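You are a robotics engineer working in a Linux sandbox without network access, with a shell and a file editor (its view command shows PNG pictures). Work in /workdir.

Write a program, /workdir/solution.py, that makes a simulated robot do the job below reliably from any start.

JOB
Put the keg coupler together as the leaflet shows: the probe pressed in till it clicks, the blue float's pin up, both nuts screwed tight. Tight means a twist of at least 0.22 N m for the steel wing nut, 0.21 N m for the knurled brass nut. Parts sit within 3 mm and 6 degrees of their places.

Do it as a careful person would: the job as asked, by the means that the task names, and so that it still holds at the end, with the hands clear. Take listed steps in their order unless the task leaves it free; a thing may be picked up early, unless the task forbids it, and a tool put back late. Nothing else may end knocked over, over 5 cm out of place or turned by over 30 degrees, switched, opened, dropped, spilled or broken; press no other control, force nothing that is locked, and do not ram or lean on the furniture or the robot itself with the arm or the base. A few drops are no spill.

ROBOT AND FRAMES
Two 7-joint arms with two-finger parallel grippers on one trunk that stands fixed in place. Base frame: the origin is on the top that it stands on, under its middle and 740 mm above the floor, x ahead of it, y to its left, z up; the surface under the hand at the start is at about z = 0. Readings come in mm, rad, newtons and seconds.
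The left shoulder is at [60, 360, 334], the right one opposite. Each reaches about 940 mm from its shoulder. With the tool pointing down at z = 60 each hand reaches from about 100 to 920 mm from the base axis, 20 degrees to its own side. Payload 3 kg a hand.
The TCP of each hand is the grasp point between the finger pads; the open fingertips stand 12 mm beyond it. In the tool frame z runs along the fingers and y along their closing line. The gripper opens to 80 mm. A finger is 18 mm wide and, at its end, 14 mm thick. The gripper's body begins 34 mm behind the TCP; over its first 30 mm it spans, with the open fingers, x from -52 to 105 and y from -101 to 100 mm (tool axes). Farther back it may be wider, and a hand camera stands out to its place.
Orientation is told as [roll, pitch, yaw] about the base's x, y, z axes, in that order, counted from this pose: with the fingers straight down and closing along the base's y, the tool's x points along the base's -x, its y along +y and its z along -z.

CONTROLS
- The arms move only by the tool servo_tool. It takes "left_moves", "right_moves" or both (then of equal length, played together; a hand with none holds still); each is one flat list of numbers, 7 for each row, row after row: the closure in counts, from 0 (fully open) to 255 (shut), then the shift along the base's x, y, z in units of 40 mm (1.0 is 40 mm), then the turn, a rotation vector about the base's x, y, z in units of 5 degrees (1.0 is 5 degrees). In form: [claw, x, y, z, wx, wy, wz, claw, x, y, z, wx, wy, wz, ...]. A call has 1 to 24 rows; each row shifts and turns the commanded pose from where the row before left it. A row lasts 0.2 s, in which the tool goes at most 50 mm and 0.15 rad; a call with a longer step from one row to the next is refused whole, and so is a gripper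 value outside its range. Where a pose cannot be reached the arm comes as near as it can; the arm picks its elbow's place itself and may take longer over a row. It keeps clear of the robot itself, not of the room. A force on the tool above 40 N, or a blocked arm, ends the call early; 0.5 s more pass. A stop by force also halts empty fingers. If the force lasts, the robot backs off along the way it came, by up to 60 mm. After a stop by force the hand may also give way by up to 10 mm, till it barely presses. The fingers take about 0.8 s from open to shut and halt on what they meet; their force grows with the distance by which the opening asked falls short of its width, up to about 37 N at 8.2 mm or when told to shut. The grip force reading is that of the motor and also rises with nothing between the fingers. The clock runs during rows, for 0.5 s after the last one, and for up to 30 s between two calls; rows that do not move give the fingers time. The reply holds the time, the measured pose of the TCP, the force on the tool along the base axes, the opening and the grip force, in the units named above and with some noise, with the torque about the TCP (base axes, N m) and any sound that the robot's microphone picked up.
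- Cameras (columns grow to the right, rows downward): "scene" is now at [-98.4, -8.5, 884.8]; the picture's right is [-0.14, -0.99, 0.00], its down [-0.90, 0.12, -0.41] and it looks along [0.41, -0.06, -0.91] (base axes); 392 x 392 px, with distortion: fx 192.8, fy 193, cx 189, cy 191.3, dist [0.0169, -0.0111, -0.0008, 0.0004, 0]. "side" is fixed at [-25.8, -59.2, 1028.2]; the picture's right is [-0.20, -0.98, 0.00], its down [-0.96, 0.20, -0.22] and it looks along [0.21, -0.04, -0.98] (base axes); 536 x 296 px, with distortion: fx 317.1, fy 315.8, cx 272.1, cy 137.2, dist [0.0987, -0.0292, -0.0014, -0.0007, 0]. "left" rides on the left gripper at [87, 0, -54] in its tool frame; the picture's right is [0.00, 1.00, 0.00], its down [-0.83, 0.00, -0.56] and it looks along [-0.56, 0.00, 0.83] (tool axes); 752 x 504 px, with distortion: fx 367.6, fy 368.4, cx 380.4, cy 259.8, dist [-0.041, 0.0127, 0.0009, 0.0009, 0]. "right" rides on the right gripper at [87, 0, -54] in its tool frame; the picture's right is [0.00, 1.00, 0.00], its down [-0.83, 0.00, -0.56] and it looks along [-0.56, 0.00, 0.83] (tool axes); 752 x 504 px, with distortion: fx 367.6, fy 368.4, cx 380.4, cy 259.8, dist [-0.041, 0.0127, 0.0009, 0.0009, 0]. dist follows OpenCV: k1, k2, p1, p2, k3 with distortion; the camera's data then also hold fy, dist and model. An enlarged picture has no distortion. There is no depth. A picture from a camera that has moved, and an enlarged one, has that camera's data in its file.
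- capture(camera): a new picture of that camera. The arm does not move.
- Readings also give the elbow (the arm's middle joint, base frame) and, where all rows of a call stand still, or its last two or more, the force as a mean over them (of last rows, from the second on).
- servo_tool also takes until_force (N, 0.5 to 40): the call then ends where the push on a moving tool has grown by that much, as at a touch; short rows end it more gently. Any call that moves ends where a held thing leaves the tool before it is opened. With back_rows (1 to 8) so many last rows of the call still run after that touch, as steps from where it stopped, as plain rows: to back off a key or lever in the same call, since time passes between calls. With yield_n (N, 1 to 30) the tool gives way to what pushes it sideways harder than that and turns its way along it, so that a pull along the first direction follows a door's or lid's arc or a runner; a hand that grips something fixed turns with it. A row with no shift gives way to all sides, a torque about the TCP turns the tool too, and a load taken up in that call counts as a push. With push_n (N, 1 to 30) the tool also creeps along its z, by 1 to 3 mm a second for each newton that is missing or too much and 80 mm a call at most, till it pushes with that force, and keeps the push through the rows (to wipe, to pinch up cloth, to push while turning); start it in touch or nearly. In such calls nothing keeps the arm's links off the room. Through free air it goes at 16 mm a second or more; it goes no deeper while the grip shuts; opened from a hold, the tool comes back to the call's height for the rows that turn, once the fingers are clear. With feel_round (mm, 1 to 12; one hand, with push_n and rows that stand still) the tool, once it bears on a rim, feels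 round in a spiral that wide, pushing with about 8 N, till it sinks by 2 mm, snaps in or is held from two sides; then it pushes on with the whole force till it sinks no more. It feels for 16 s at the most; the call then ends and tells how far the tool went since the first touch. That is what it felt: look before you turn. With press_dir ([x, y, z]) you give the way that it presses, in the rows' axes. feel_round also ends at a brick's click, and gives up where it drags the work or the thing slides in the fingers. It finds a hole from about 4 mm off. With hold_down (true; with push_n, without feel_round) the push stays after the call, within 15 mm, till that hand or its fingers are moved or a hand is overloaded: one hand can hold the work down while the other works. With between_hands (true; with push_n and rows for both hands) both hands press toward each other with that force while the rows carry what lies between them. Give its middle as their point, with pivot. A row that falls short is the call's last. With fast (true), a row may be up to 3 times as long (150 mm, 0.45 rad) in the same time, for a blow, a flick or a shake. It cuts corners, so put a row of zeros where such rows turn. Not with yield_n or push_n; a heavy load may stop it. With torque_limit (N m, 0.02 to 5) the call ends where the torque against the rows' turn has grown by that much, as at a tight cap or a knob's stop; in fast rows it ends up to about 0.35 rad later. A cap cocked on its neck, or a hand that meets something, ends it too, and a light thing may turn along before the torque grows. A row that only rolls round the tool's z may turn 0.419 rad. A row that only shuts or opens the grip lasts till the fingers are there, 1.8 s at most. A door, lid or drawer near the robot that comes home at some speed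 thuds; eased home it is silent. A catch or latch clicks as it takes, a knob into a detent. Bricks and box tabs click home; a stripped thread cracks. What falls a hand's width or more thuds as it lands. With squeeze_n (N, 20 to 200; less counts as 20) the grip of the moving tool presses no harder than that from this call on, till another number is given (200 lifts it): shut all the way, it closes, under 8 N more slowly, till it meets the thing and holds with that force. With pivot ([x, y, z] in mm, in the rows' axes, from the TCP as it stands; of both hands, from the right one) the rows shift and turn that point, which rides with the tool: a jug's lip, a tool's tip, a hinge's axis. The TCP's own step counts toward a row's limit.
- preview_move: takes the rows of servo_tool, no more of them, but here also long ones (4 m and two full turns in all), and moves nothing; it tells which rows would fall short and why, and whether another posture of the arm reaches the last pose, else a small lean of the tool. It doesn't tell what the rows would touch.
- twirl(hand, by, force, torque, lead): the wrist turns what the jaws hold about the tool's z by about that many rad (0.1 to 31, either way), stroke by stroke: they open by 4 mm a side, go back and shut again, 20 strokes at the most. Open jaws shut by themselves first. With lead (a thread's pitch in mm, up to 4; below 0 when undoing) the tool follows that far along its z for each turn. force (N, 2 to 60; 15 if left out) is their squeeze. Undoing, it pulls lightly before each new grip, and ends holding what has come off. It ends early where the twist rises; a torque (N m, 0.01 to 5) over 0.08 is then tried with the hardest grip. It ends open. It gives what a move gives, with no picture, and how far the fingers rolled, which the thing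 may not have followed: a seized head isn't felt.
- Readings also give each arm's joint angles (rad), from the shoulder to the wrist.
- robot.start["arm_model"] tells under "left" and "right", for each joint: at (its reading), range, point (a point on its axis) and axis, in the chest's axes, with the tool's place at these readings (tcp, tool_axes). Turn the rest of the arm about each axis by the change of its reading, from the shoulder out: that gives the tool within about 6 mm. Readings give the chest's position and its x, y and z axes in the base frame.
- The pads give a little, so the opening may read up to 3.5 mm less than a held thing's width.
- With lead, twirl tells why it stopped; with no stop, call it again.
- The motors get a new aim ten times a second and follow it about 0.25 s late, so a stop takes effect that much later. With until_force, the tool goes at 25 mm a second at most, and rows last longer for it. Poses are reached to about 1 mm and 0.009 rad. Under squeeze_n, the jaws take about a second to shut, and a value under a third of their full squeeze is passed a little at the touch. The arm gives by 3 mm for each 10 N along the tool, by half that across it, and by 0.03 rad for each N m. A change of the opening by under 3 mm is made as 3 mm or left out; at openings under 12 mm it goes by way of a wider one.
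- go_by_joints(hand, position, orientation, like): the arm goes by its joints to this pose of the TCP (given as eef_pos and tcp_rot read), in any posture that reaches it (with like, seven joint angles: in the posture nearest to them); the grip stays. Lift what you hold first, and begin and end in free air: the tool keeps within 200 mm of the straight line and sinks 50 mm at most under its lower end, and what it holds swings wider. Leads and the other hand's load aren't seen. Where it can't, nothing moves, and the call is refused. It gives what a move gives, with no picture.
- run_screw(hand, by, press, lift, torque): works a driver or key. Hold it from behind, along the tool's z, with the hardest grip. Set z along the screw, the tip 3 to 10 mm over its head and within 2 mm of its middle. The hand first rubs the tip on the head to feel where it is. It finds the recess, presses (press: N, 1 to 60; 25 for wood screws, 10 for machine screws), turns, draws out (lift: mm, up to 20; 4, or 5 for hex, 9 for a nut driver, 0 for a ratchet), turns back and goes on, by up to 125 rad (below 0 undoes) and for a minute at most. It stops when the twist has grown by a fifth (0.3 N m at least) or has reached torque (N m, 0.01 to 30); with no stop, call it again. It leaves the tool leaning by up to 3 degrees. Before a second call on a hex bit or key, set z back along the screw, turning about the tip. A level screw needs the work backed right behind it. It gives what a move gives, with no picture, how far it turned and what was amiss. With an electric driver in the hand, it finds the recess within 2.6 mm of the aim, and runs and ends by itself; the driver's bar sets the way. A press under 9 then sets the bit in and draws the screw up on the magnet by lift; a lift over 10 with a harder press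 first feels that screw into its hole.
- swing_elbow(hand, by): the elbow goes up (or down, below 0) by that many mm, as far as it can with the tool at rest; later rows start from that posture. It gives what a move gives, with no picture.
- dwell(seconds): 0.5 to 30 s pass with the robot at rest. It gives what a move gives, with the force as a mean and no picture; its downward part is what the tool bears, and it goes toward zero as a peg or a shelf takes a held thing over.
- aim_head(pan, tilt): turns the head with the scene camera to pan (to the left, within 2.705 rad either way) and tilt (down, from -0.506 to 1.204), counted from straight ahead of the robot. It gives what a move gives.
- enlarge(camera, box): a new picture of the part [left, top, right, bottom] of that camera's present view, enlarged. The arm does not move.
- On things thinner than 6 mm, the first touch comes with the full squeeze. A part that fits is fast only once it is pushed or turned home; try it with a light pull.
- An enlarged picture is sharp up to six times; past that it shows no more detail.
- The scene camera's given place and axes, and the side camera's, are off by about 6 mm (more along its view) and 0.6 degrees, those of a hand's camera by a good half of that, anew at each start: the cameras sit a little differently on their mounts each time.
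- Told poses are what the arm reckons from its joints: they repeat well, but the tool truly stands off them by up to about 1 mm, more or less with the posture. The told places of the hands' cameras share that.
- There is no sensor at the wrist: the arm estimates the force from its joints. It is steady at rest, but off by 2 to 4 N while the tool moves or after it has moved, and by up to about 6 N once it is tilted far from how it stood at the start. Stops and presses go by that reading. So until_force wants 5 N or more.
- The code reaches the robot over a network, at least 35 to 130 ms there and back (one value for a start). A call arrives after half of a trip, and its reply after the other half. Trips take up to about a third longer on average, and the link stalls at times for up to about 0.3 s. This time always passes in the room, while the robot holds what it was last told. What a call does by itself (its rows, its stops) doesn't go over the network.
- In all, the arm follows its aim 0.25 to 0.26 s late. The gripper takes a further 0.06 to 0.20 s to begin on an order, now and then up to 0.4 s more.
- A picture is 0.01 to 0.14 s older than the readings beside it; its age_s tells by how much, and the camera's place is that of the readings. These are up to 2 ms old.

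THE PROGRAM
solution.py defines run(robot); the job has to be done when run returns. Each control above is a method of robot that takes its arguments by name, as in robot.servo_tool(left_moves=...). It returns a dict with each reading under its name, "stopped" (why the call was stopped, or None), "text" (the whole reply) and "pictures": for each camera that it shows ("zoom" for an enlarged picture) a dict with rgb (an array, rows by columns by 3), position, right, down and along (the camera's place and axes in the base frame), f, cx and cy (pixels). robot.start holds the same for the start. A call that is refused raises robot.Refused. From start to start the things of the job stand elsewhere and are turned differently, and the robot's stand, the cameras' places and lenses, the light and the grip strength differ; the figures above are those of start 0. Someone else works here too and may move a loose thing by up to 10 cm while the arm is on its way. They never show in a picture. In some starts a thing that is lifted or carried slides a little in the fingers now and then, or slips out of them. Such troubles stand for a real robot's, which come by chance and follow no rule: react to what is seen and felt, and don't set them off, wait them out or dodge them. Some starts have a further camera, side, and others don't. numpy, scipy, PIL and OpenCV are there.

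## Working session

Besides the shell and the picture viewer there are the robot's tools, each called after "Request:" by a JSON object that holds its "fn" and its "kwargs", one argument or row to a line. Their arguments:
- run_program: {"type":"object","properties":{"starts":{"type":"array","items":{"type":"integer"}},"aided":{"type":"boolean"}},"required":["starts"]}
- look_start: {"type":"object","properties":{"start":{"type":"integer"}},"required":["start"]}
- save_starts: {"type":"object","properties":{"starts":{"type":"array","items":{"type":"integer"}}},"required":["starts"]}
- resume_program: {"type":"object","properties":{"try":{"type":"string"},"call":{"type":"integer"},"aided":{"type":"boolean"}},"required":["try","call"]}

Start 0 reads:
time_s: 0.0
left_eef_pos: [478.8, 77.8, 307.4]
left_tcp_rot: [0.0, 0.0, 0.0]
left_wrist_force: [0.0, 0.0, 0.0]
left_moment: [0.0, 0.0, 0.0]
left_width: 80.0
left_grip_force: 0.0
left_joint angles: [0.504, -0.099, 0.086, 2.251, 0.01, 0.99, 0.585]
left_elbow: [100.9, 329.1, 656.7]
right_eef_pos: [472.3, -339.9, 351.0]
right_tcp_rot: [-0.002, 0.0, 0.0]
right_wrist_force: [0.0, 0.0, 0.0]
right_moment: [0.0, 0.0, 0.0]
right_width: 80.0
right_grip_force: 0.1
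right_joint angles: [0.037, -0.428, 0.01, 2.461, 0.003, 1.108, 0.045]
right_elbow: [4.2, -361.0, 655.9]
chest position: [-0.3, -0.1, 333.8]
chest axes: [[1.0, 0.0, 0.0], [0.0, 1.0, 0.0], [0.0, 0.0, 1.0]]
head pan, tilt: [-0.136, 1.147]
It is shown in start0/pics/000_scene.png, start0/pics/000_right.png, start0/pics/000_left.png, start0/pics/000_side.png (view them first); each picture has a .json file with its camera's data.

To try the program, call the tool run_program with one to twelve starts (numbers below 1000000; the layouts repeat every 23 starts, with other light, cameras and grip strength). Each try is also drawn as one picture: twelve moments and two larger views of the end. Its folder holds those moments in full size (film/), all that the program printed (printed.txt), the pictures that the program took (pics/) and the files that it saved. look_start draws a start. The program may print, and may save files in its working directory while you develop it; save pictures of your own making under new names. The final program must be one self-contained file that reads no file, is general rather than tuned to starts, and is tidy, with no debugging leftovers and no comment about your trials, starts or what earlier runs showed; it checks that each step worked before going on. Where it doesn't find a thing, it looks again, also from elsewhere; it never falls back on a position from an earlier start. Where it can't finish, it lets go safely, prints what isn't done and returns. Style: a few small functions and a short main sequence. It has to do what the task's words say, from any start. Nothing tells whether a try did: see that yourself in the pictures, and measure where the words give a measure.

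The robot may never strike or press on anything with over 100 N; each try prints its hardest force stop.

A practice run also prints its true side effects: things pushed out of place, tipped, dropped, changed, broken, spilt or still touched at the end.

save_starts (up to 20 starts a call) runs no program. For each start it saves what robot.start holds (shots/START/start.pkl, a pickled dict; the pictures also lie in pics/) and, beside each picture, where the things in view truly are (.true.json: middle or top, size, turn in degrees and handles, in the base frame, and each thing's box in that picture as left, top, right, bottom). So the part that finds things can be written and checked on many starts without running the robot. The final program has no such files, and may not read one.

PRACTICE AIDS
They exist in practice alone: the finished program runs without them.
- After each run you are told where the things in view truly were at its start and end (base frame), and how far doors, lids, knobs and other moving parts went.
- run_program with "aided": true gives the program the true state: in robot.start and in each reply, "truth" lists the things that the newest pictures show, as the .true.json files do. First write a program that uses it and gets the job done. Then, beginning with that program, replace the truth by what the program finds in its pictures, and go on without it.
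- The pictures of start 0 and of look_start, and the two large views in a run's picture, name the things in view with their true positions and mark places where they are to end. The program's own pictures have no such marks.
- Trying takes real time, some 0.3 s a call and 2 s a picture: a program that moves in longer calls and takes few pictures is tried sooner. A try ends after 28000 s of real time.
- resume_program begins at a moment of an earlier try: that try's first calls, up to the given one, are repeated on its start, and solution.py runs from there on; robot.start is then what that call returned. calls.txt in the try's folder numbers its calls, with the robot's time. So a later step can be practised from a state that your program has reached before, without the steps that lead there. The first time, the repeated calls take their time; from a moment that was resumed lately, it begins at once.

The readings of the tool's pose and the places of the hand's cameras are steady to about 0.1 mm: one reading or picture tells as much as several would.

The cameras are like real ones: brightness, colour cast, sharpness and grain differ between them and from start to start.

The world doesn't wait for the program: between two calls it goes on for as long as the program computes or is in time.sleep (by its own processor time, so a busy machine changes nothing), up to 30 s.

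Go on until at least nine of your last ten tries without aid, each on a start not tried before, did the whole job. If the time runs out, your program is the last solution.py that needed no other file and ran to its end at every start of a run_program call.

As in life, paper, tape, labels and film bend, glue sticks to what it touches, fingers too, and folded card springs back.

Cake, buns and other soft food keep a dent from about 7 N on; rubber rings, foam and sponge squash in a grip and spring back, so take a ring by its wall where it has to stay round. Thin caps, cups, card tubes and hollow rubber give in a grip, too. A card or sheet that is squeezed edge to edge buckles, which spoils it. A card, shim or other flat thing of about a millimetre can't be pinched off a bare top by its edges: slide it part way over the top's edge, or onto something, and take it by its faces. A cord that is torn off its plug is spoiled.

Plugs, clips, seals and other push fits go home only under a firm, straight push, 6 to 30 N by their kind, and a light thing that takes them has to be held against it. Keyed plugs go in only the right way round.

```bash
cd /workdir; ls -laR . | head -60; cat start0/pics/*.json
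```

```text
.:
total 16
drwxr-xr-x  4 agent agent 4096 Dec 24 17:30 .
drwxr-xr-x 22 root  root  4096 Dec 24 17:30 ..
drwxr-xr-x  2 agent agent 4096 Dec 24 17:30 pics
drwxr-xr-x  3 agent agent 4096 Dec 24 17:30 start0

./pics:
total 8
drwxr-xr-x 2 agent agent 4096 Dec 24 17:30 .
drwxr-xr-x 4 agent agent 4096 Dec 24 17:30 ..

./start0:
total 12
drwxr-xr-x 3 agent agent 4096 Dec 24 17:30 .
drwxr-xr-x 4 agent agent 4096 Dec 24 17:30 ..
drwxr-xr-x 2 agent agent 4096 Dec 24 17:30 pics

./start0/pics:
total 1424
drwxr-xr-x 2 agent agent   4096 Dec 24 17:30 .
drwxr-xr-x 3 agent agent   4096 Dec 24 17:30 ..
-rw-r--r-- 1 agent agent    266 Jan  1  1970 000_left.json
-rw-r--r-- 1 agent agent 387541 Jan  1  1970 000_left.png
-rw-r--r-- 1 agent agent    271 Jan  1  1970 000_right.json
-rw-r--r-- 1 agent agent 569036 Jan  1  1970 000_right.png
-rw-r--r-- 1 agent agent    272 Jan  1  1970 000_scene.json
-rw-r--r-- 1 agent agent 233834 Jan  1  1970 000_scene.png
-rw-r--r-- 1 agent agent    276 Jan  1  1970 000_side.json
-rw-r--r-- 1 agent agent 234201 Jan  1  1970 000_side.png
{"position": [391.9, 77.7, 360.6], "right": [-0.0008, 1.0, -0.0], "down": [0.8267, 0.0006, 0.5625], "along": [0.5625, 0.0004, -0.8267], "f": 367.6, "cx": 380.4, "cy": 259.8, "fy": 368.4, "dist": [-0.041, 0.0127, 0.0009, 0.0009, 0], "model": "radial", "age_s": 0.049}{"position": [385.3, -339.9, 405.8], "right": [-0.0012, 1.0, -0.0017], "down": [0.8266, 0.002, 0.5628], "along": [0.5628, -0.0007, -0.8266], "f": 367.6, "cx": 380.4, "cy": 259.8, "fy": 368.4, "dist": [-0.041, 0.0127, 0.0009, 0.0009, 0], "model": "radial", "age_s": 0.036}{"position": [-98.4, -8.5, 884.8], "right": [-0.1364, -0.9907, 0.0], "down": [-0.9032, 0.1244, -0.4109], "along": [0.407, -0.056, -0.9117], "f": 192.8, "cx": 189.0, "cy": 191.3, "fy": 193.0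, "dist": [0.0169, -0.0111, -0.0008, 0.0004, 0], "model": "radial", "age_s": 0.045}{"position": [-25.8, -59.2, 1028.2], "right": [-0.2033, -0.9791, 0.0], "down": [-0.9556, 0.1984, -0.218], "along": [0.2135, -0.0443, -0.9759], "f": 317.1, "cx": 272.1, "cy": 137.2, "fy": 315.8, "dist": [0.0987, -0.0292, -0.0014, -0.0007, 0], "model": "radial", "age_s": 0.049}
```

View /workdir/start0/pics/000_scene.png

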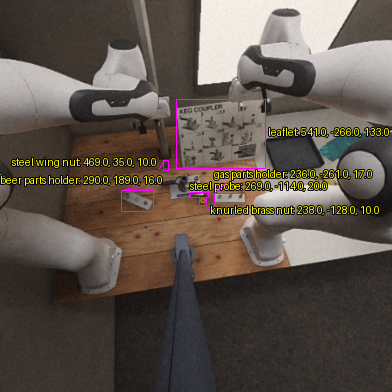

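View /workdir/start0/pics/000_right.png

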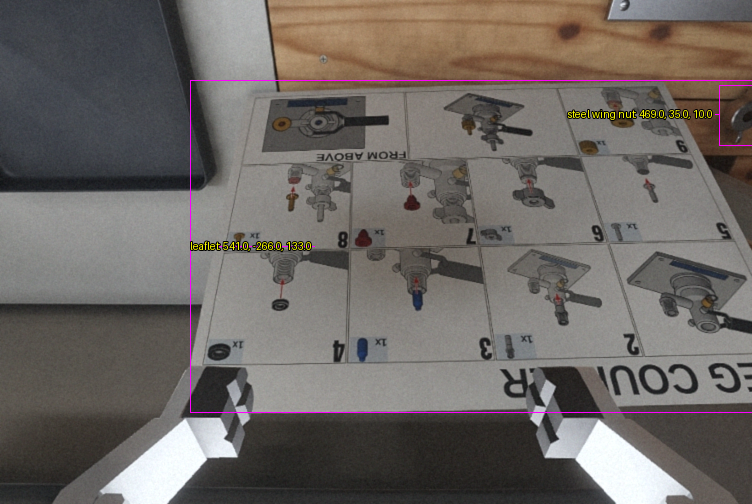

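View /workdir/start0/pics/000_left.png

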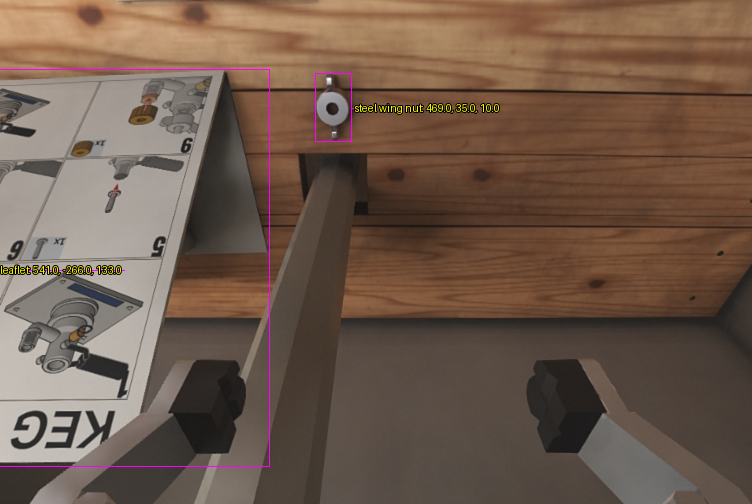

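View /workdir/start0/pics/000_side.png

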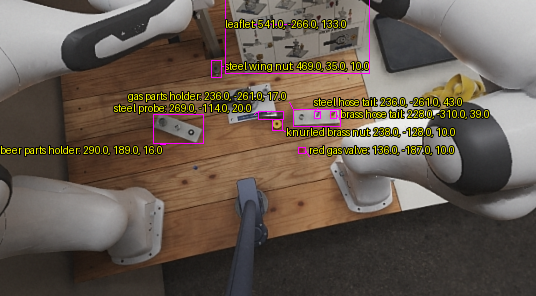

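Request:
{"fn": "save_starts", "kwargs": {
  "starts": [0,1,2,3,4,5,6,7,8,9,10,11]
}}

```text
shots/0: start.pkl, pics/000_scene.true.json, pics/000_right.true.json, pics/000_left.true.json, pics/000_side.true.json
shots/1: start.pkl, pics/000_scene.true.json, pics/000_right.true.json, pics/000_left.true.json, pics/000_side.true.json
shots/2: start.pkl, pics/000_scene.true.json, pics/000_right.true.json, pics/000_left.true.json, pics/000_side.true.json
shots/3: start.pkl, pics/000_scene.true.json, pics/000_right.true.json, pics/000_left.true.json, pics/000_side.true.json
shots/4: start.pkl, pics/000_scene.true.json, pics/000_right.true.json, pics/000_left.true.json, pics/000_side.true.json
shots/5: start.pkl, pics/000_scene.true.json, pics/000_right.true.json, pics/000_left.true.json, pics/000_side.true.json
shots/6: start.pkl, pics/000_scene.true.json, pics/000_right.true.json, pics/000_left.true.json, pics/000_side.true.json
shots/7: start.pkl, pics/000_scene.true.json, pics/000_right.true.json, pics/000_left.true.json, pics/000_side.true.json
shots/8: start.pkl, pics/000_scene.true.json, pics/000_right.true.json, pics/000_left.true.json, pics/000_side.true.json
shots/9: start.pkl, pics/000_scene.true.json, pics/000_right.true.json, pics/000_left.true.json, pics/000_side.true.json
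shots/10: start.pkl, pics/000_scene.true.json, pics/000_right.true.json, pics/000_left.true.json, pics/000_side.true.json
shots/11: start.pkl, pics/000_scene.true.json, pics/000_right.true.json, pics/000_left.true.json, pics/000_side.true.json
```

Request:
{"fn": "look_start", "kwargs": {
  "start": 1
}}

```text
time_s: 0.0
left_eef_pos: [561.3, 322.2, 329.1]
left_tcp_rot: [0.0, 0.0, 0.0]
left_wrist_force: [0.0, 0.0, 0.0]
left_moment: [0.0, 0.0, 0.0]
left_width: 80.0
left_grip_force: 0.0
left_joint angles: [0.009, -0.129, 0.065, 2.225, 0.009, 1.044, 0.068]
left_elbow: [101.0, 353.9, 658.2]
right_eef_pos: [546.7, -130.0, 369.8]
right_tcp_rot: [0.0, 0.0, 0.0]
right_wrist_force: [0.0, 0.0, 0.0]
right_moment: [0.0, 0.0, 0.0]
right_width: 80.0
right_grip_force: 0.0
right_joint angles: [0.361, -0.054, 0.079, 2.035, 0.005, 1.161, 0.438]
right_elbow: [117.9, -331.0, 654.1]
chest position: [-0.0, -0.0, 334.2]
chest axes: [[1.0, 0.0, 0.0], [0.0, 1.0, 0.0], [0.0, 0.0, 1.0]]
head pan, tilt: [0.094, 1.087]
pictures: runs/002_start1/pics/000_scene.png, runs/002_start1/pics/000_right.png, runs/002_start1/pics/000_left.png, runs/002_start1/pics/000_side.png
```

```bash
cd /workdir; for f in shots/0/pics/*.true.json; do echo $f; cat $f; echo; done; python3 -c "
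import pickle
d=pickle.load(open('shots/0/start.pkl','rb'))
for k,v in d.items():
    if k!='pictures': print(k, v)
for k,v in d['pictures'].items(): print(k, {a:(b if a!='rgb' else b.shape) for a,b in v.items()})
"; nproc; free -g; python3 -V; pip list 2>/dev/null
```

```text
shots/0/pics/000_left.true.json
{"time_s": 0.0, "things": [{"name": "steel hose tail", "centre": [236.0, -261.0, 43.0], "size": [20.0, 20.0, 44.0], "yaw": 81.0, "tilt": 0, "foot_top_z": [21.0, 65.0]}, {"name": "red gas valve", "centre": [136.0, -187.0, 10.0], "size": [19.0, 19.0, 20.0], "yaw": 71.0, "tilt": 0, "foot_top_z": [0.0, 20.0]}, {"name": "brass hose tail", "centre": [228.0, -310.0, 39.0], "size": [20.0, 20.0, 38.0], "yaw": 81.0, "tilt": 0, "foot_top_z": [21.0, 58.0]}, {"name": "steel probe", "centre": [269.0, -114.0, 20.0], "size": [28.0, 28.0, 84.0], "yaw": -5.0, "tilt": 87, "foot_top_z": [-1.0, 41.0]}, {"name": "steel wing nut", "centre": [469.0, 35.0, 10.0], "size": [57.0, 30.0, 20.0], "yaw": -178.0, "tilt": 0, "foot_top_z": [0.0, 20.0], "box": [315, 73, 351, 141]}, {"name": "knurled brass nut", "centre": [238.0, -128.0, 10.0], "size": [31.0, 31.0, 20.0], "yaw": -143.0, "tilt": 0, "foot_top_z": [0.0, 20.0]}, {"name": "leaflet", "centre": [541.0, -266.0, 133.0], "size": [420.0, 193.0, 265.0], "yaw": -88.0, "tilt": 0, "foot_top_z": [0.0, 265.0], "box": [-9, 69, 269, 466]}, {"name": "beer parts holder", "centre": [290.0, 189.0, 16.0], "size": [150.0, 50.0, 32.0], "yaw": -122.0, "tilt": 0, "foot_top_z": [0.0, 32.0]}, {"name": "gas parts holder", "centre": [236.0, -261.0, 17.0], "size": [150.0, 50.0, 34.0], "yaw": -99.0, "tilt": 0, "foot_top_z": [0.0, 34.0]}]}
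shots/0/pics/000_right.true.json
{"time_s": 0.0, "things": [{"name": "steel hose tail", "centre": [236.0, -261.0, 43.0], "size": [20.0, 20.0, 44.0], "yaw": 81.0, "tilt": 0, "foot_top_z": [21.0, 65.0]}, {"name": "red gas valve", "centre": [136.0, -187.0, 10.0], "size": [19.0, 19.0, 20.0], "yaw": 71.0, "tilt": 0, "foot_top_z": [0.0, 20.0]}, {"name": "brass hose tail", "centre": [228.0, -310.0, 39.0], "size": [20.0, 20.0, 38.0], "yaw": 81.0, "tilt": 0, "foot_top_z": [21.0, 58.0]}, {"name": "steel probe", "centre": [269.0, -114.0, 20.0], "size": [28.0, 28.0, 84.0], "yaw": -5.0, "tilt": 87, "foot_top_z": [-1.0, 41.0]}, {"name": "steel wing nut", "centre": [469.0, 35.0, 10.0], "size": [57.0, 30.0, 20.0], "yaw": -178.0, "tilt": 0, "foot_top_z": [0.0, 20.0], "box": [719, 85, 766, 145]}, {"name": "knurled brass nut", "centre": [238.0, -128.0, 10.0], "size": [31.0, 31.0, 20.0], "yaw": -143.0, "tilt": 0, "foot_top_z": [0.0, 20.0]}, {"name": "leaflet", "centre": [541.0, -266.0, 133.0], "size": [420.0, 193.0, 265.0], "yaw": -88.0, "tilt": 0, "foot_top_z": [0.0, 265.0], "box": [190, 80, 773, 412]}, {"name": "beer parts holder", "centre": [290.0, 189.0, 16.0], "size": [150.0, 50.0, 32.0], "yaw": -122.0, "tilt": 0, "foot_top_z": [0.0, 32.0]}, {"name": "gas parts holder", "centre": [236.0, -261.0, 17.0], "size": [150.0, 50.0, 34.0], "yaw": -99.0, "tilt": 0, "foot_top_z": [0.0, 34.0]}]}
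shots/0/pics/000_scene.true.json
{"time_s": 0.0, "things": [{"name": "steel hose tail", "centre": [236.0, -261.0, 43.0], "size": [20.0, 20.0, 44.0], "yaw": 81.0, "tilt": 0, "foot_top_z": [21.0, 65.0]}, {"name": "red gas valve", "centre": [136.0, -187.0, 10.0], "size": [19.0, 19.0, 20.0], "yaw": 71.0, "tilt": 0, "foot_top_z": [0.0, 20.0]}, {"name": "brass hose tail", "centre": [228.0, -310.0, 39.0], "size": [20.0, 20.0, 38.0], "yaw": 81.0, "tilt": 0, "foot_top_z": [21.0, 58.0]}, {"name": "steel probe", "centre": [269.0, -114.0, 20.0], "size": [28.0, 28.0, 84.0], "yaw": -5.0, "tilt": 87, "foot_top_z": [-1.0, 41.0], "box": [190, 192, 208, 197]}, {"name": "steel wing nut", "centre": [469.0, 35.0, 10.0], "size": [57.0, 30.0, 20.0], "yaw": -178.0, "tilt": 0, "foot_top_z": [0.0, 20.0], "box": [163, 160, 168, 170]}, {"name": "knurled brass nut", "centre": [238.0, -128.0, 10.0], "size": [31.0, 31.0, 20.0], "yaw": -143.0, "tilt": 0, "foot_top_z": [0.0, 20.0], "box": [199, 197, 206, 205]}, {"name": "leaflet", "centre": [541.0, -266.0, 133.0], "size": [420.0, 193.0, 265.0], "yaw": -88.0, "tilt": 0, "foot_top_z": [0.0, 265.0], "box": [176, 99, 265, 168]}, {"name": "beer parts holder", "centre": [290.0, 189.0, 16.0], "size": [150.0, 50.0, 32.0], "yaw": -122.0, "tilt": 0, "foot_top_z": [0.0, 32.0], "box": [121, 190, 153, 211]}, {"name": "gas parts holder", "centre": [236.0, -261.0, 17.0], "size": [150.0, 50.0, 34.0], "yaw": -99.0, "tilt": 0, "foot_top_z": [0.0, 34.0], "box": [214, 193, 245, 203]}]}
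shots/0/pics/000_side.true.json
{"time_s": 0.0, "things": [{"name": "steel hose tail", "centre": [236.0, -261.0, 43.0], "size": [20.0, 20.0, 44.0], "yaw": 81.0, "tilt": 0, "foot_top_z": [21.0, 65.0], "box": [314, 111, 320, 118]}, {"name": "red gas valve", "centre": [136.0, -187.0, 10.0], "size": [19.0, 19.0, 20.0], "yaw": 71.0, "tilt": 0, "foot_top_z": [0.0, 20.0], "box": [298, 147, 305, 153]}, {"name": "brass hose tail", "centre": [228.0, -310.0, 39.0], "size": [20.0, 20.0, 38.0], "yaw": 81.0, "tilt": 0, "foot_top_z": [21.0, 58.0], "box": [330, 111, 336, 118]}, {"name": "steel probe", "centre": [269.0, -114.0, 20.0], "size": [28.0, 28.0, 84.0], "yaw": -5.0, "tilt": 87, "foot_top_z": [-1.0, 41.0], "box": [258, 111, 283, 119]}, {"name": "steel wing nut", "centre": [469.0, 35.0, 10.0], "size": [57.0, 30.0, 20.0], "yaw": -178.0, "tilt": 0, "foot_top_z": [0.0, 20.0], "box": [211, 60, 221, 77]}, {"name": "knurled brass nut", "centre": [238.0, -128.0, 10.0], "size": [31.0, 31.0, 20.0], "yaw": -143.0, "tilt": 0, "foot_top_z": [0.0, 20.0], "box": [272, 119, 282, 130]}, {"name": "leaflet", "centre": [541.0, -266.0, 133.0], "size": [420.0, 193.0, 265.0], "yaw": -88.0, "tilt": 0, "foot_top_z": [0.0, 265.0], "box": [225, -25, 369, 73]}, {"name": "beer parts holder", "centre": [290.0, 189.0, 16.0], "size": [150.0, 50.0, 32.0], "yaw": -122.0, "tilt": 0, "foot_top_z": [0.0, 32.0], "box": [153, 114, 203, 143]}, {"name": "gas parts holder", "centre": [236.0, -261.0, 17.0], "size": [150.0, 50.0, 34.0], "yaw": -99.0, "tilt": 0, "foot_top_z": [0.0, 34.0], "box": [293, 109, 340, 126]}]}
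stopped None
text time_s: 0.0
left_eef_pos: [478.8, 77.8, 307.4]
left_tcp_rot: [0.0, 0.0, 0.0]
left_wrist_force: [0.0, 0.0, 0.0]
left_moment: [0.0, 0.0, 0.0]
left_width: 80.0
left_grip_force: 0.0
left_joint angles: [0.504, -0.099, 0.086, 2.251, 0.01, 0.99, 0.585]
left_elbow: [100.9, 329.1, 656.7]
right_eef_pos: [472.3, -339.9, 351.0]
right_tcp_rot: [-0.002, 0.0, 0.0]
right_wrist_force: [0.0, 0.0, 0.0]
right_moment: [0.0, 0.0, 0.0]
right_width: 80.0
right_grip_force: 0.1
right_joint angles: [0.037, -0.428, 0.01, 2.461, 0.003, 1.108, 0.045]
right_elbow: [4.2, -361.0, 655.9]
chest position: [-0.3, -0.1, 333.8]
chest axes: [[1.0, 0.0, 0.0], [0.0, 1.0, 0.0], [0.0, 0.0, 1.0]]
head pan, tilt: [-0.136, 1.147]
time_s 0.0
left_eef_pos [478.8, 77.8, 307.4]
left_tcp_rot [0.0, 0.0, 0.0]
left_wrist_force [0.0, 0.0, 0.0]
left_moment [0.0, 0.0, 0.0]
left_width 80.0
left_grip_force 0.0
left_joint angles [0.504, -0.099, 0.086, 2.251, 0.01, 0.99, 0.585]
left_elbow [100.9, 329.1, 656.7]
right_eef_pos [472.3, -339.9, 351.0]
right_tcp_rot [-0.002, 0.0, 0.0]
right_wrist_force [0.0, 0.0, 0.0]
right_moment [0.0, 0.0, 0.0]
right_width 80.0
right_grip_force 0.1
right_joint angles [0.037, -0.428, 0.01, 2.461, 0.003, 1.108, 0.045]
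right_elbow [4.2, -361.0, 655.9]
chest position [-0.3, -0.1, 333.8]
chest axes [[1.0, 0.0, 0.0], [0.0, 1.0, 0.0], [0.0, 0.0, 1.0]]
head pan, tilt [-0.136, 1.147]
arm_model {'left': {'at': [0.5051, -0.09913, 0.08622, 2.25147, 0.01012, 0.98925, 0.58521], 'range': [[-2.86234, 2.86234], [-1.72788, 1.72788], [-2.86234, 2.86234], [0.10472, 3.03687], [-2.86234, 2.86234], [-0.57596, 3.12414], [-3.64774, 2.07694]], 'point': [[60.0, 360.0, 0.0], [60.0, 360.0, 0.0], [32.6, 375.1, 314.5], [100.8, 329.3, 322.6], [405.5, 126.3, 180.5], [405.5, 126.3, 180.5], [478.8, 77.7, 73.5]], 'axis': [[0.0, 0.0, -1.0], [0.4839, 0.8751, 0.0], [0.0867, -0.0479, -0.9951], [0.5572, 0.8304, 0.0085], [-0.6963, 0.4616, 0.5496], [0.5525, 0.8335, 0.0001], [0.0002, -0.0002, 1.0]], 'slides': [False, False, False, False, False, False, False], 'tcp': [478.8, 77.8, -26.5], 'tool_axes': [[-1.0, 0.0002, 0.0002], [0.0002, 1.0, 0.0002], [-0.0002, 0.0002, -1.0]]}, 'right': {'at': [0.03683, -0.42691, 0.01117, 2.46039, 0.00349, 1.10794, 0.04503], 'range': [[-2.86234, 2.86234], [-1.72788, 1.72788], [-2.86234, 2.86234], [0.10472, 3.03687], [-2.86234, 2.86234], [-0.57596, 3.12414], [-3.64774, 2.07694]], 'point': [[60.0, -360.0, 0.0], [60.0, -360.0, 0.0], [-70.7, -364.8, 287.7], [4.3, -361.1, 321.8], [384.3, -343.7, 224.3], [384.3, -343.7, 224.3], [472.2, -339.9, 117.3]], 'axis': [[0.0, 0.0, 1.0], [-0.0369, 0.9993, 0.0], [-0.4138, -0.0153, 0.9103], [-0.047, 0.9989, -0.0046], [0.894, 0.04, -0.4464], [-0.0455, 0.999, -0.0015], [0.0002, -0.0015, -1.0]], 'slides': [False, False, False, False, False, False, False], 'tcp': [472.3, -340.0, 17.3], 'tool_axes': [[-1.0, -0.0004, -0.0002], [-0.0004, 1.0, -0.0015], [0.0002, -0.0015, -1.0]]}}
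scene {'position': array([-98.4,  -8.5, 884.8]), 'right': array([-0.1364, -0.9907,  0.    ]), 'down': array([-0.9032,  0.1244, -0.4109]), 'along': array([ 0.407 , -0.056 , -0.9117]), 'f': 192.8, 'cx': 189.0, 'cy': 191.3, 'fy': 193.0, 'dist': array([ 0.0169, -0.0111, -0.0008,  0.0004,  0.    ]), 'model': 'radial', 'age_s': 0.045, 'rgb': (392, 392, 3)}
right {'position': array([ 385.3, -339.9,  405.8]), 'right': array([-0.0012,  1.    , -0.0017]), 'down': array([0.8266, 0.002 , 0.5628]), 'along': array([ 5.628e-01, -7.000e-04, -8.266e-01]), 'f': 367.6, 'cx': 380.4, 'cy': 259.8, 'fy': 368.4, 'dist': array([-0.041 ,  0.0127,  0.0009,  0.0009,  0.    ]), 'model': 'radial', 'age_s': 0.036, 'rgb': (504, 752, 3)}
left {'position': array([391.9,  77.7, 360.6]), 'right': array([-8.e-04,  1.e+00, -0.e+00]), 'down': array([8.267e-01, 6.000e-04, 5.625e-01]), 'along': array([ 5.625e-01,  4.000e-04, -8.267e-01]), 'f': 367.6, 'cx': 380.4, 'cy': 259.8, 'fy': 368.4, 'dist': array([-0.041 ,  0.0127,  0.0009,  0.0009,  0.    ]), 'model': 'radial', 'age_s': 0.049, 'rgb': (504, 752, 3)}
side {'position': array([ -25.8,  -59.2, 1028.2]), 'right': array([-0.2033, -0.9791,  0.    ]), 'down': array([-0.9556,  0.1984, -0.218 ]), 'along': array([ 0.2135, -0.0443, -0.9759]), 'f': 317.1, 'cx': 272.1, 'cy': 137.2, 'fy': 315.8, 'dist': array([ 0.0987, -0.0292, -0.0014, -0.0007,  0.    ]), 'model': 'radial', 'age_s': 0.049, 'rgb': (296, 536, 3)}
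2
               total        used        free      shared  buff/cache   available
Mem:               3           0           3           0           0           3
Swap:              0           0           0
Python 3.13.15
```

View /workdir/runs/002_start1/pics/000_scene.png

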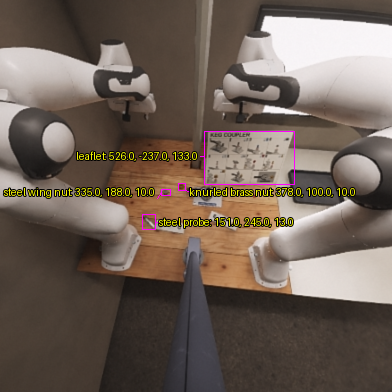

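View /workdir/runs/002_start1/pics/000_right.png

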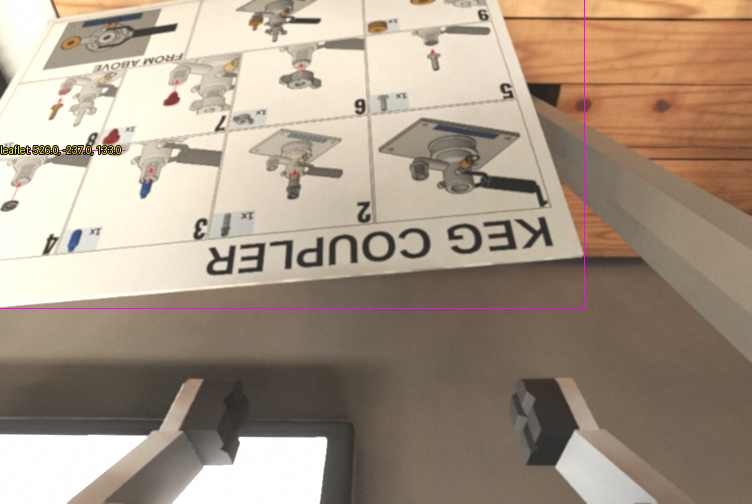

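View /workdir/runs/002_start1/pics/000_left.png

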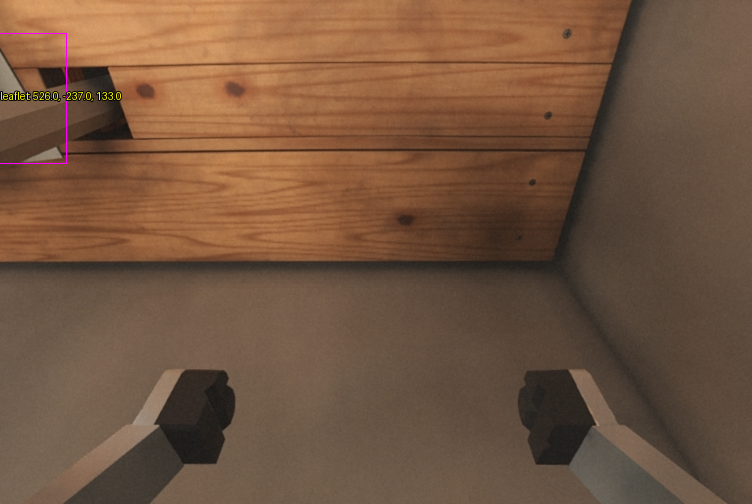

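```bash
cd /workdir; python3 -c "
import json,glob,pickle
for s in range(12):
    d=json.load(open(f'shots/{s}/pics/000_scene.true.json'))
    st=pickle.load(open(f'shots/{s}/start.pkl','rb'))
    print('start',s, st['left_eef_pos'], st['right_eef_pos'], list(st['pictures']), st['pictures']['scene']['position'])
    for t in d['things']:
        print('   ',t['name'],t['centre'],t['size'],t['yaw'],t['tilt'], {k:v for k,v in t.items() if k not in ('name','centre','size','yaw','tilt','foot_top_z','box')})
"
python3 -c "
import cv2,numpy as np
ims=[cv2.resize(cv2.imread(f'shots/{s}/pics/000_side.png'),None,fx=1.2,fy=1.2) for s in range(12)]
print([i.shape for i in ims])
cv2.imwrite('/tmp/m.png',np.vstack([np.hstack(ims[i*3:i*3+3]) for i in range(4)]))
"
```

```text
start 0 [478.8, 77.8, 307.4] [472.3, -339.9, 351.0] ['scene', 'right', 'left', 'side'] [-98.4  -8.5 884.8]
    steel hose tail [236.0, -261.0, 43.0] [20.0, 20.0, 44.0] 81.0 0 {}
    red gas valve [136.0, -187.0, 10.0] [19.0, 19.0, 20.0] 71.0 0 {}
    brass hose tail [228.0, -310.0, 39.0] [20.0, 20.0, 38.0] 81.0 0 {}
    steel probe [269.0, -114.0, 20.0] [28.0, 28.0, 84.0] -5.0 87 {}
    steel wing nut [469.0, 35.0, 10.0] [57.0, 30.0, 20.0] -178.0 0 {}
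    knurled brass nut [238.0, -128.0, 10.0] [31.0, 31.0, 20.0] -143.0 0 {}
    leaflet [541.0, -266.0, 133.0] [420.0, 193.0, 265.0] -88.0 0 {}
    beer parts holder [290.0, 189.0, 16.0] [150.0, 50.0, 32.0] -122.0 0 {}
    gas parts holder [236.0, -261.0, 17.0] [150.0, 50.0, 34.0] -99.0 0 {}
start 1 [561.3, 322.2, 329.1] [546.7, -130.0, 369.8] ['scene', 'right', 'left', 'side'] [-93.6   6.2 888.8]
    blue check float [332.0, 271.0, 13.0] [11.0, 11.0, 26.0] 3.0 0 {}
    black seal [132.0, 81.0, 28.0] [18.0, 18.0, 5.0] 86.0 0 {}
    steel hose tail [195.0, -144.0, 43.0] [20.0, 20.0, 44.0] 71.0 0 {}
    red gas valve [353.0, -316.0, 10.0] [19.0, 19.0, 20.0] -3.0 0 {}
    brass hose tail [179.0, -191.0, 39.0] [20.0, 20.0, 38.0] 71.0 0 {}
    steel probe [151.0, 245.0, 13.0] [28.0, 28.0, 84.0] 154.0 86 {}
    steel wing nut [335.0, 188.0, 10.0] [57.0, 30.0, 20.0] -93.0 0 {}
    knurled brass nut [378.0, 100.0, 10.0] [31.0, 31.0, 20.0] 173.0 0 {}
    leaflet [526.0, -237.0, 133.0] [420.0, 193.0, 265.0] -84.0 0 {}
start 2 [472.3, 111.3, 387.0] [552.1, -394.4, 322.3] ['scene', 'right', 'left', 'side'] [-9.800e+01 -6.000e-01  8.848e+02]
    blue check float [428.0, 92.0, 13.0] [11.0, 11.0, 26.0] -34.0 0 {}
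    black seal [281.0, 136.0, 28.0] [18.0, 18.0, 5.0] 107.0 0 {}
    steel hose tail [247.0, -264.0, 43.0] [20.0, 20.0, 44.0] 122.0 0 {}
    red gas valve [235.0, -46.0, 10.0] [19.0, 19.0, 20.0] 11.0 180 {}
    brass hose tail [274.0, -307.0, 39.0] [20.0, 20.0, 38.0] 122.0 0 {}
    steel probe [429.0, 40.0, 13.0] [28.0, 28.0, 84.0] 40.0 86 {}
    steel wing nut [431.0, 206.0, 10.0] [57.0, 30.0, 20.0] -136.0 0 {}
    knurled brass nut [365.0, -238.0, 10.0] [31.0, 31.0, 20.0] -25.0 0 {}
    leaflet [550.0, -249.0, 133.0] [420.0, 193.0, 265.0] -91.0 0 {}
    black linen tray [440.0, -660.0, 18.0] [260.0, 210.0, 35.0] -90.0 0 {}
    beer parts holder [266.0, 183.0, 16.0] [150.0, 50.0, 32.0] -73.0 0 {}
start 3 [482.1, -55.2, 387.4] [484.4, -466.1, 300.0] ['scene', 'right', 'left', 'side'] [-98.3   2.9 884.6]
    black seal [276.0, 131.0, 28.0] [18.0, 18.0, 5.0] 65.0 0 {}
    steel hose tail [285.0, -307.0, 43.0] [20.0, 20.0, 44.0] 62.0 0 {}
    red gas valve [222.0, 40.0, 10.0] [19.0, 19.0, 20.0] 120.0 0 {}
    brass hose tail [262.0, -352.0, 39.0] [20.0, 20.0, 38.0] 62.0 0 {}
    steel probe [250.0, 311.0, 13.0] [28.0, 28.0, 84.0] 64.0 86 {}
    steel wing nut [448.0, 21.0, 10.0] [57.0, 30.0, 20.0] -137.0 0 {}
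    knurled brass nut [159.0, -262.0, 10.0] [31.0, 31.0, 20.0] 55.0 0 {}
    leaflet [564.0, -250.0, 133.0] [420.0, 193.0, 265.0] -94.0 0 {}
    black linen tray [440.0, -660.0, 18.0] [260.0, 210.0, 35.0] -90.0 0 {}
    gas parts holder [285.0, -307.0, 17.0] [150.0, 50.0, 34.0] -118.0 0 {}
start 4 [551.9, 93.5, 287.0] [494.4, -338.1, 319.5] ['scene', 'right', 'left', 'side'] [-97.6 -10.8 885.8]
    blue check float [484.0, 56.0, 13.0] [11.0, 11.0, 26.0] -13.0 0 {}
    steel hose tail [335.0, -237.0, 43.0] [20.0, 20.0, 44.0] 64.0 0 {}
    red gas valve [437.0, -204.0, 10.0] [19.0, 19.0, 20.0] -121.0 0 {}
    brass hose tail [313.0, -282.0, 39.0] [20.0, 20.0, 38.0] 64.0 0 {}
    steel probe [215.0, -23.0, 13.0] [28.0, 28.0, 84.0] 159.0 86 {}
    steel wing nut [318.0, 79.0, 10.0] [57.0, 30.0, 20.0] -117.0 0 {}
    knurled brass nut [433.0, -276.0, 10.0] [31.0, 31.0, 20.0] -98.0 0 {}
    leaflet [595.0, -263.0, 133.0] [420.0, 193.0, 265.0] -95.0 0 {}
    gas parts holder [335.0, -237.0, 17.0] [150.0, 50.0, 34.0] -116.0 0 {}
    beer parts holder [289.0, 221.0, 16.0] [150.0, 50.0, 32.0] -56.0 0 {}
    black linen tray [490.0, -660.0, 18.0] [260.0, 210.0, 35.0] -90.0 0 {}
start 5 [479.0, 75.9, 305.7] [540.4, -377.3, 334.7] ['scene', 'right', 'left', 'side'] [-98.    1.3 884.8]
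    blue check float [313.0, 250.0, 13.0] [11.0, 11.0, 26.0] -28.0 0 {}
    black seal [216.0, 144.0, 28.0] [18.0, 18.0, 5.0] 81.0 0 {}
    steel hose tail [314.0, -280.0, 43.0] [20.0, 20.0, 44.0] 99.0 0 {}
    red gas valve [178.0, -29.0, 10.0] [19.0, 19.0, 20.0] 103.0 0 {}
    brass hose tail [322.0, -329.0, 39.0] [20.0, 20.0, 38.0] 99.0 0 {}
    steel probe [200.0, 46.0, 13.0] [28.0, 28.0, 84.0] -145.0 86 {}
    steel wing nut [476.0, 119.0, 10.0] [57.0, 30.0, 20.0] 5.0 0 {}
    knurled brass nut [450.0, -256.0, 10.0] [31.0, 31.0, 20.0] 63.0 0 {}
    leaflet [612.0, -263.0, 133.0] [420.0, 193.0, 265.0] -92.0 0 {}
    beer parts holder [224.0, 193.0, 16.0] [150.0, 50.0, 32.0] -99.0 0 {}
    gas parts holder [314.0, -280.0, 17.0] [150.0, 50.0, 34.0] -81.0 0 {}
    black linen tray [440.0, -660.0, 18.0] [260.0, 210.0, 35.0] -90.0 0 {}
start 6 [526.9, 290.9, 327.4] [598.0, -283.1, 337.5] ['scene', 'right', 'left', 'side'] [-100.3   -6.9  883.2]
    steel hose tail [120.0, -137.0, 43.0] [20.0, 20.0, 44.0] 119.0 0 {}
    red gas valve [361.0, -3.0, 18.0] [19.0, 19.0, 20.0] -11.0 0 {}
    brass hose tail [144.0, -181.0, 39.0] [20.0, 20.0, 38.0] 119.0 0 {}
    steel probe [245.0, -37.0, 15.0] [28.0, 28.0, 84.0] -86.0 95 {}
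    steel wing nut [347.0, 138.0, 10.0] [57.0, 30.0, 20.0] 48.0 0 {}
    knurled brass nut [387.0, 57.0, 10.0] [31.0, 31.0, 20.0] -180.0 0 {}
    leaflet [566.0, -248.0, 133.0] [420.0, 193.0, 265.0] -104.0 0 {}
start 7 [410.7, 5.6, 374.6] [370.1, -485.6, 364.6] ['scene', 'right', 'left', 'side'] [-98.3 -10.3 885.3]
    steel hose tail [301.0, -280.0, 43.0] [20.0, 20.0, 44.0] 121.0 0 {}
    red gas valve [249.0, -154.0, 10.0] [19.0, 19.0, 20.0] 1.0 0 {}
    brass hose tail [326.0, -323.0, 39.0] [20.0, 20.0, 38.0] 121.0 0 {}
    steel probe [368.0, 109.0, 13.0] [28.0, 28.0, 84.0] 47.0 86 {}
    steel wing nut [266.0, 109.0, 10.0] [57.0, 30.0, 20.0] 118.0 0 {}
    knurled brass nut [443.0, -70.0, 10.0] [31.0, 31.0, 20.0] -7.0 0 {}
    black linen tray [440.0, -660.0, 18.0] [260.0, 210.0, 35.0] -90.0 0 {}
    gas parts holder [301.0, -280.0, 17.0] [150.0, 50.0, 34.0] -59.0 0 {}
    leaflet [602.0, -258.0, 133.0] [420.0, 193.0, 265.0] -85.0 0 {}
[(355, 643, 3), (355, 643, 3), (355, 643, 3), (355, 643, 3), (355, 643, 3), (355, 643, 3), (355, 643, 3), (355, 643, 3), (355, 643, 3), (355, 643, 3), (355, 643, 3), (355, 643, 3)]Traceback (most recent call last):
  File "<string>", line 8, in <module>
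    print('   ',t['name'],t['centre'],t['size'],t['yaw'],t['tilt'], {k:v for k,v in t.items() if k not in ('name','centre','size','yaw','tilt','foot_top_z','box')})
                                      ~^^^^^^^^
KeyError: 'size'
```

```bash
cd /workdir; python3 -c "
import json,glob,pickle
for s in range(7,12):
    d=json.load(open(f'shots/{s}/pics/000_scene.true.json'))
    st=pickle.load(open(f'shots/{s}/start.pkl','rb'))
    print('start',s, st['left_eef_pos'], st['right_eef_pos'], list(st['pictures']), st['pictures']['scene']['position'])
    for t in d['things']:
        print('   ',*[v for k,v in t.items() if k not in ('foot_top_z','box')])
"
```

```text
start 7 [410.7, 5.6, 374.6] [370.1, -485.6, 364.6] ['scene', 'right', 'left', 'side'] [-98.3 -10.3 885.3]
    steel hose tail [301.0, -280.0, 43.0] [20.0, 20.0, 44.0] 121.0 0
    red gas valve [249.0, -154.0, 10.0] [19.0, 19.0, 20.0] 1.0 0
    brass hose tail [326.0, -323.0, 39.0] [20.0, 20.0, 38.0] 121.0 0
    steel probe [368.0, 109.0, 13.0] [28.0, 28.0, 84.0] 47.0 86
    steel wing nut [266.0, 109.0, 10.0] [57.0, 30.0, 20.0] 118.0 0
    knurled brass nut [443.0, -70.0, 10.0] [31.0, 31.0, 20.0] -7.0 0
    black linen tray [440.0, -660.0, 18.0] [260.0, 210.0, 35.0] -90.0 0
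    gas parts holder [301.0, -280.0, 17.0] [150.0, 50.0, 34.0] -59.0 0
    leaflet [602.0, -258.0, 133.0] [420.0, 193.0, 265.0] -85.0 0
    yellow tea towel [209.0, -726.0, 25.0] [[143.0, -847.0, 8.0], [188.0, -886.0, 1.0], [239.0, -615.0, 13.0], [188.0, -619.0, 23.0]] 76.0 [[202.0, -689.0, 1.0], [239.0, -615.0, 13.0], [174.0, -676.0, 1.0], [172.0, -875.0, 1.0]] 0.21
start 8 [483.6, -41.9, 344.8] [452.2, -496.2, 325.6] ['scene', 'right', 'left', 'side'] [-98.5 -14.1 885.6]
    black seal [199.0, 127.0, 28.0] [18.0, 18.0, 5.0] 72.0 0
    steel hose tail [359.0, -299.0, 43.0] [20.0, 20.0, 44.0] 119.0 0
    red gas valve [378.0, -9.0, 18.0] [19.0, 19.0, 20.0] -157.0 0
    brass hose tail [383.0, -343.0, 39.0] [20.0, 20.0, 38.0] 119.0 0
    steel probe [387.0, 104.0, 13.0] [28.0, 28.0, 84.0] 114.0 86
    steel wing nut [433.0, -77.0, 10.0] [57.0, 30.0, 20.0] -12.0 0
    knurled brass nut [201.0, -109.0, 10.0] [31.0, 31.0, 20.0] -119.0 0
    leaflet [593.0, -257.0, 133.0] [420.0, 193.0, 265.0] -91.0 0
    black linen tray [440.0, -660.0, 18.0] [260.0, 210.0, 35.0] -90.0 0
    gas parts holder [359.0, -299.0, 17.0] [150.0, 50.0, 34.0] -61.0 0
start 9 [644.5, 131.4, 341.8] [478.3, -309.5, 336.6] ['scene', 'right', 'left', 'side'] [-97.2 -10.4 886.1]
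    black seal [233.0, 118.0, 28.0] [18.0, 18.0, 5.0] 125.0 0
    steel hose tail [244.0, -240.0, 43.0] [20.0, 20.0, 44.0] 57.0 0
    red gas valve [244.0, 27.0, 10.0] [19.0, 19.0, 20.0] 73.0 0
    brass hose tail [217.0, -282.0, 39.0] [20.0, 20.0, 38.0] 57.0 0
    steel probe [112.0, 186.0, 13.0] [28.0, 28.0, 84.0] -139.0 86
    steel wing nut [469.0, 244.0, 10.0] [57.0, 30.0, 20.0] 155.0 0
    knurled brass nut [408.0, -190.0, 10.0] [31.0, 31.0, 20.0] 70.0 0
    leaflet [603.0, -251.0, 133.0] [420.0, 193.0, 265.0] -85.0 0
    gas parts holder [244.0, -240.0, 17.0] [150.0, 50.0, 34.0] -123.0 0
start 10 [647.2, 179.8, 278.0] [437.1, -310.6, 339.2] ['scene', 'right', 'left', 'side'] [-99.7  -3.2 883.5]
    black seal [291.0, 112.0, 28.0] [18.0, 18.0, 5.0] 99.0 0
    steel hose tail [313.0, -246.0, 43.0] [20.0, 20.0, 44.0] 100.0 0
    red gas valve [164.0, -267.0, 10.0] [19.0, 19.0, 20.0] 53.0 0
    brass hose tail [322.0, -295.0, 39.0] [20.0, 20.0, 38.0] 100.0 0
    steel probe [247.0, -62.0, 15.0] [28.0, 28.0, 84.0] 151.0 95
    steel wing nut [158.0, 106.0, 10.0] [57.0, 30.0, 20.0] 70.0 0
    knurled brass nut [399.0, -222.0, 10.0] [31.0, 31.0, 20.0] -76.0 0
    leaflet [549.0, -259.0, 133.0] [420.0, 193.0, 265.0] -93.0 0
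    gas parts holder [313.0, -246.0, 17.0] [150.0, 50.0, 34.0] -80.0 0
start 11 [480.3, 68.5, 382.1] [575.4, -323.4, 367.6] ['scene', 'right', 'left', 'side'] [-94.1  -4.1 888.1]
    blue check float [219.0, 53.0, 6.0] [11.0, 11.0, 26.0] -148.0 90
    black seal [191.0, 103.0, 28.0] [18.0, 18.0, 5.0] 123.0 0
    steel hose tail [154.0, -195.0, 43.0] [20.0, 20.0, 44.0] 97.0 0
    red gas valve [179.0, 0.0, 10.0] [19.0, 19.0, 20.0] -177.0 0
    brass hose tail [160.0, -245.0, 39.0] [20.0, 20.0, 38.0] 97.0 0
    steel probe [82.0, 135.0, 13.0] [28.0, 28.0, 84.0] -113.0 86
    steel wing nut [335.0, 181.0, 10.0] [57.0, 30.0, 20.0] -64.0 0
    knurled brass nut [334.0, -250.0, 10.0] [31.0, 31.0, 20.0] 119.0 0
    leaflet [528.0, -256.0, 133.0] [420.0, 193.0, 265.0] -91.0 0
```

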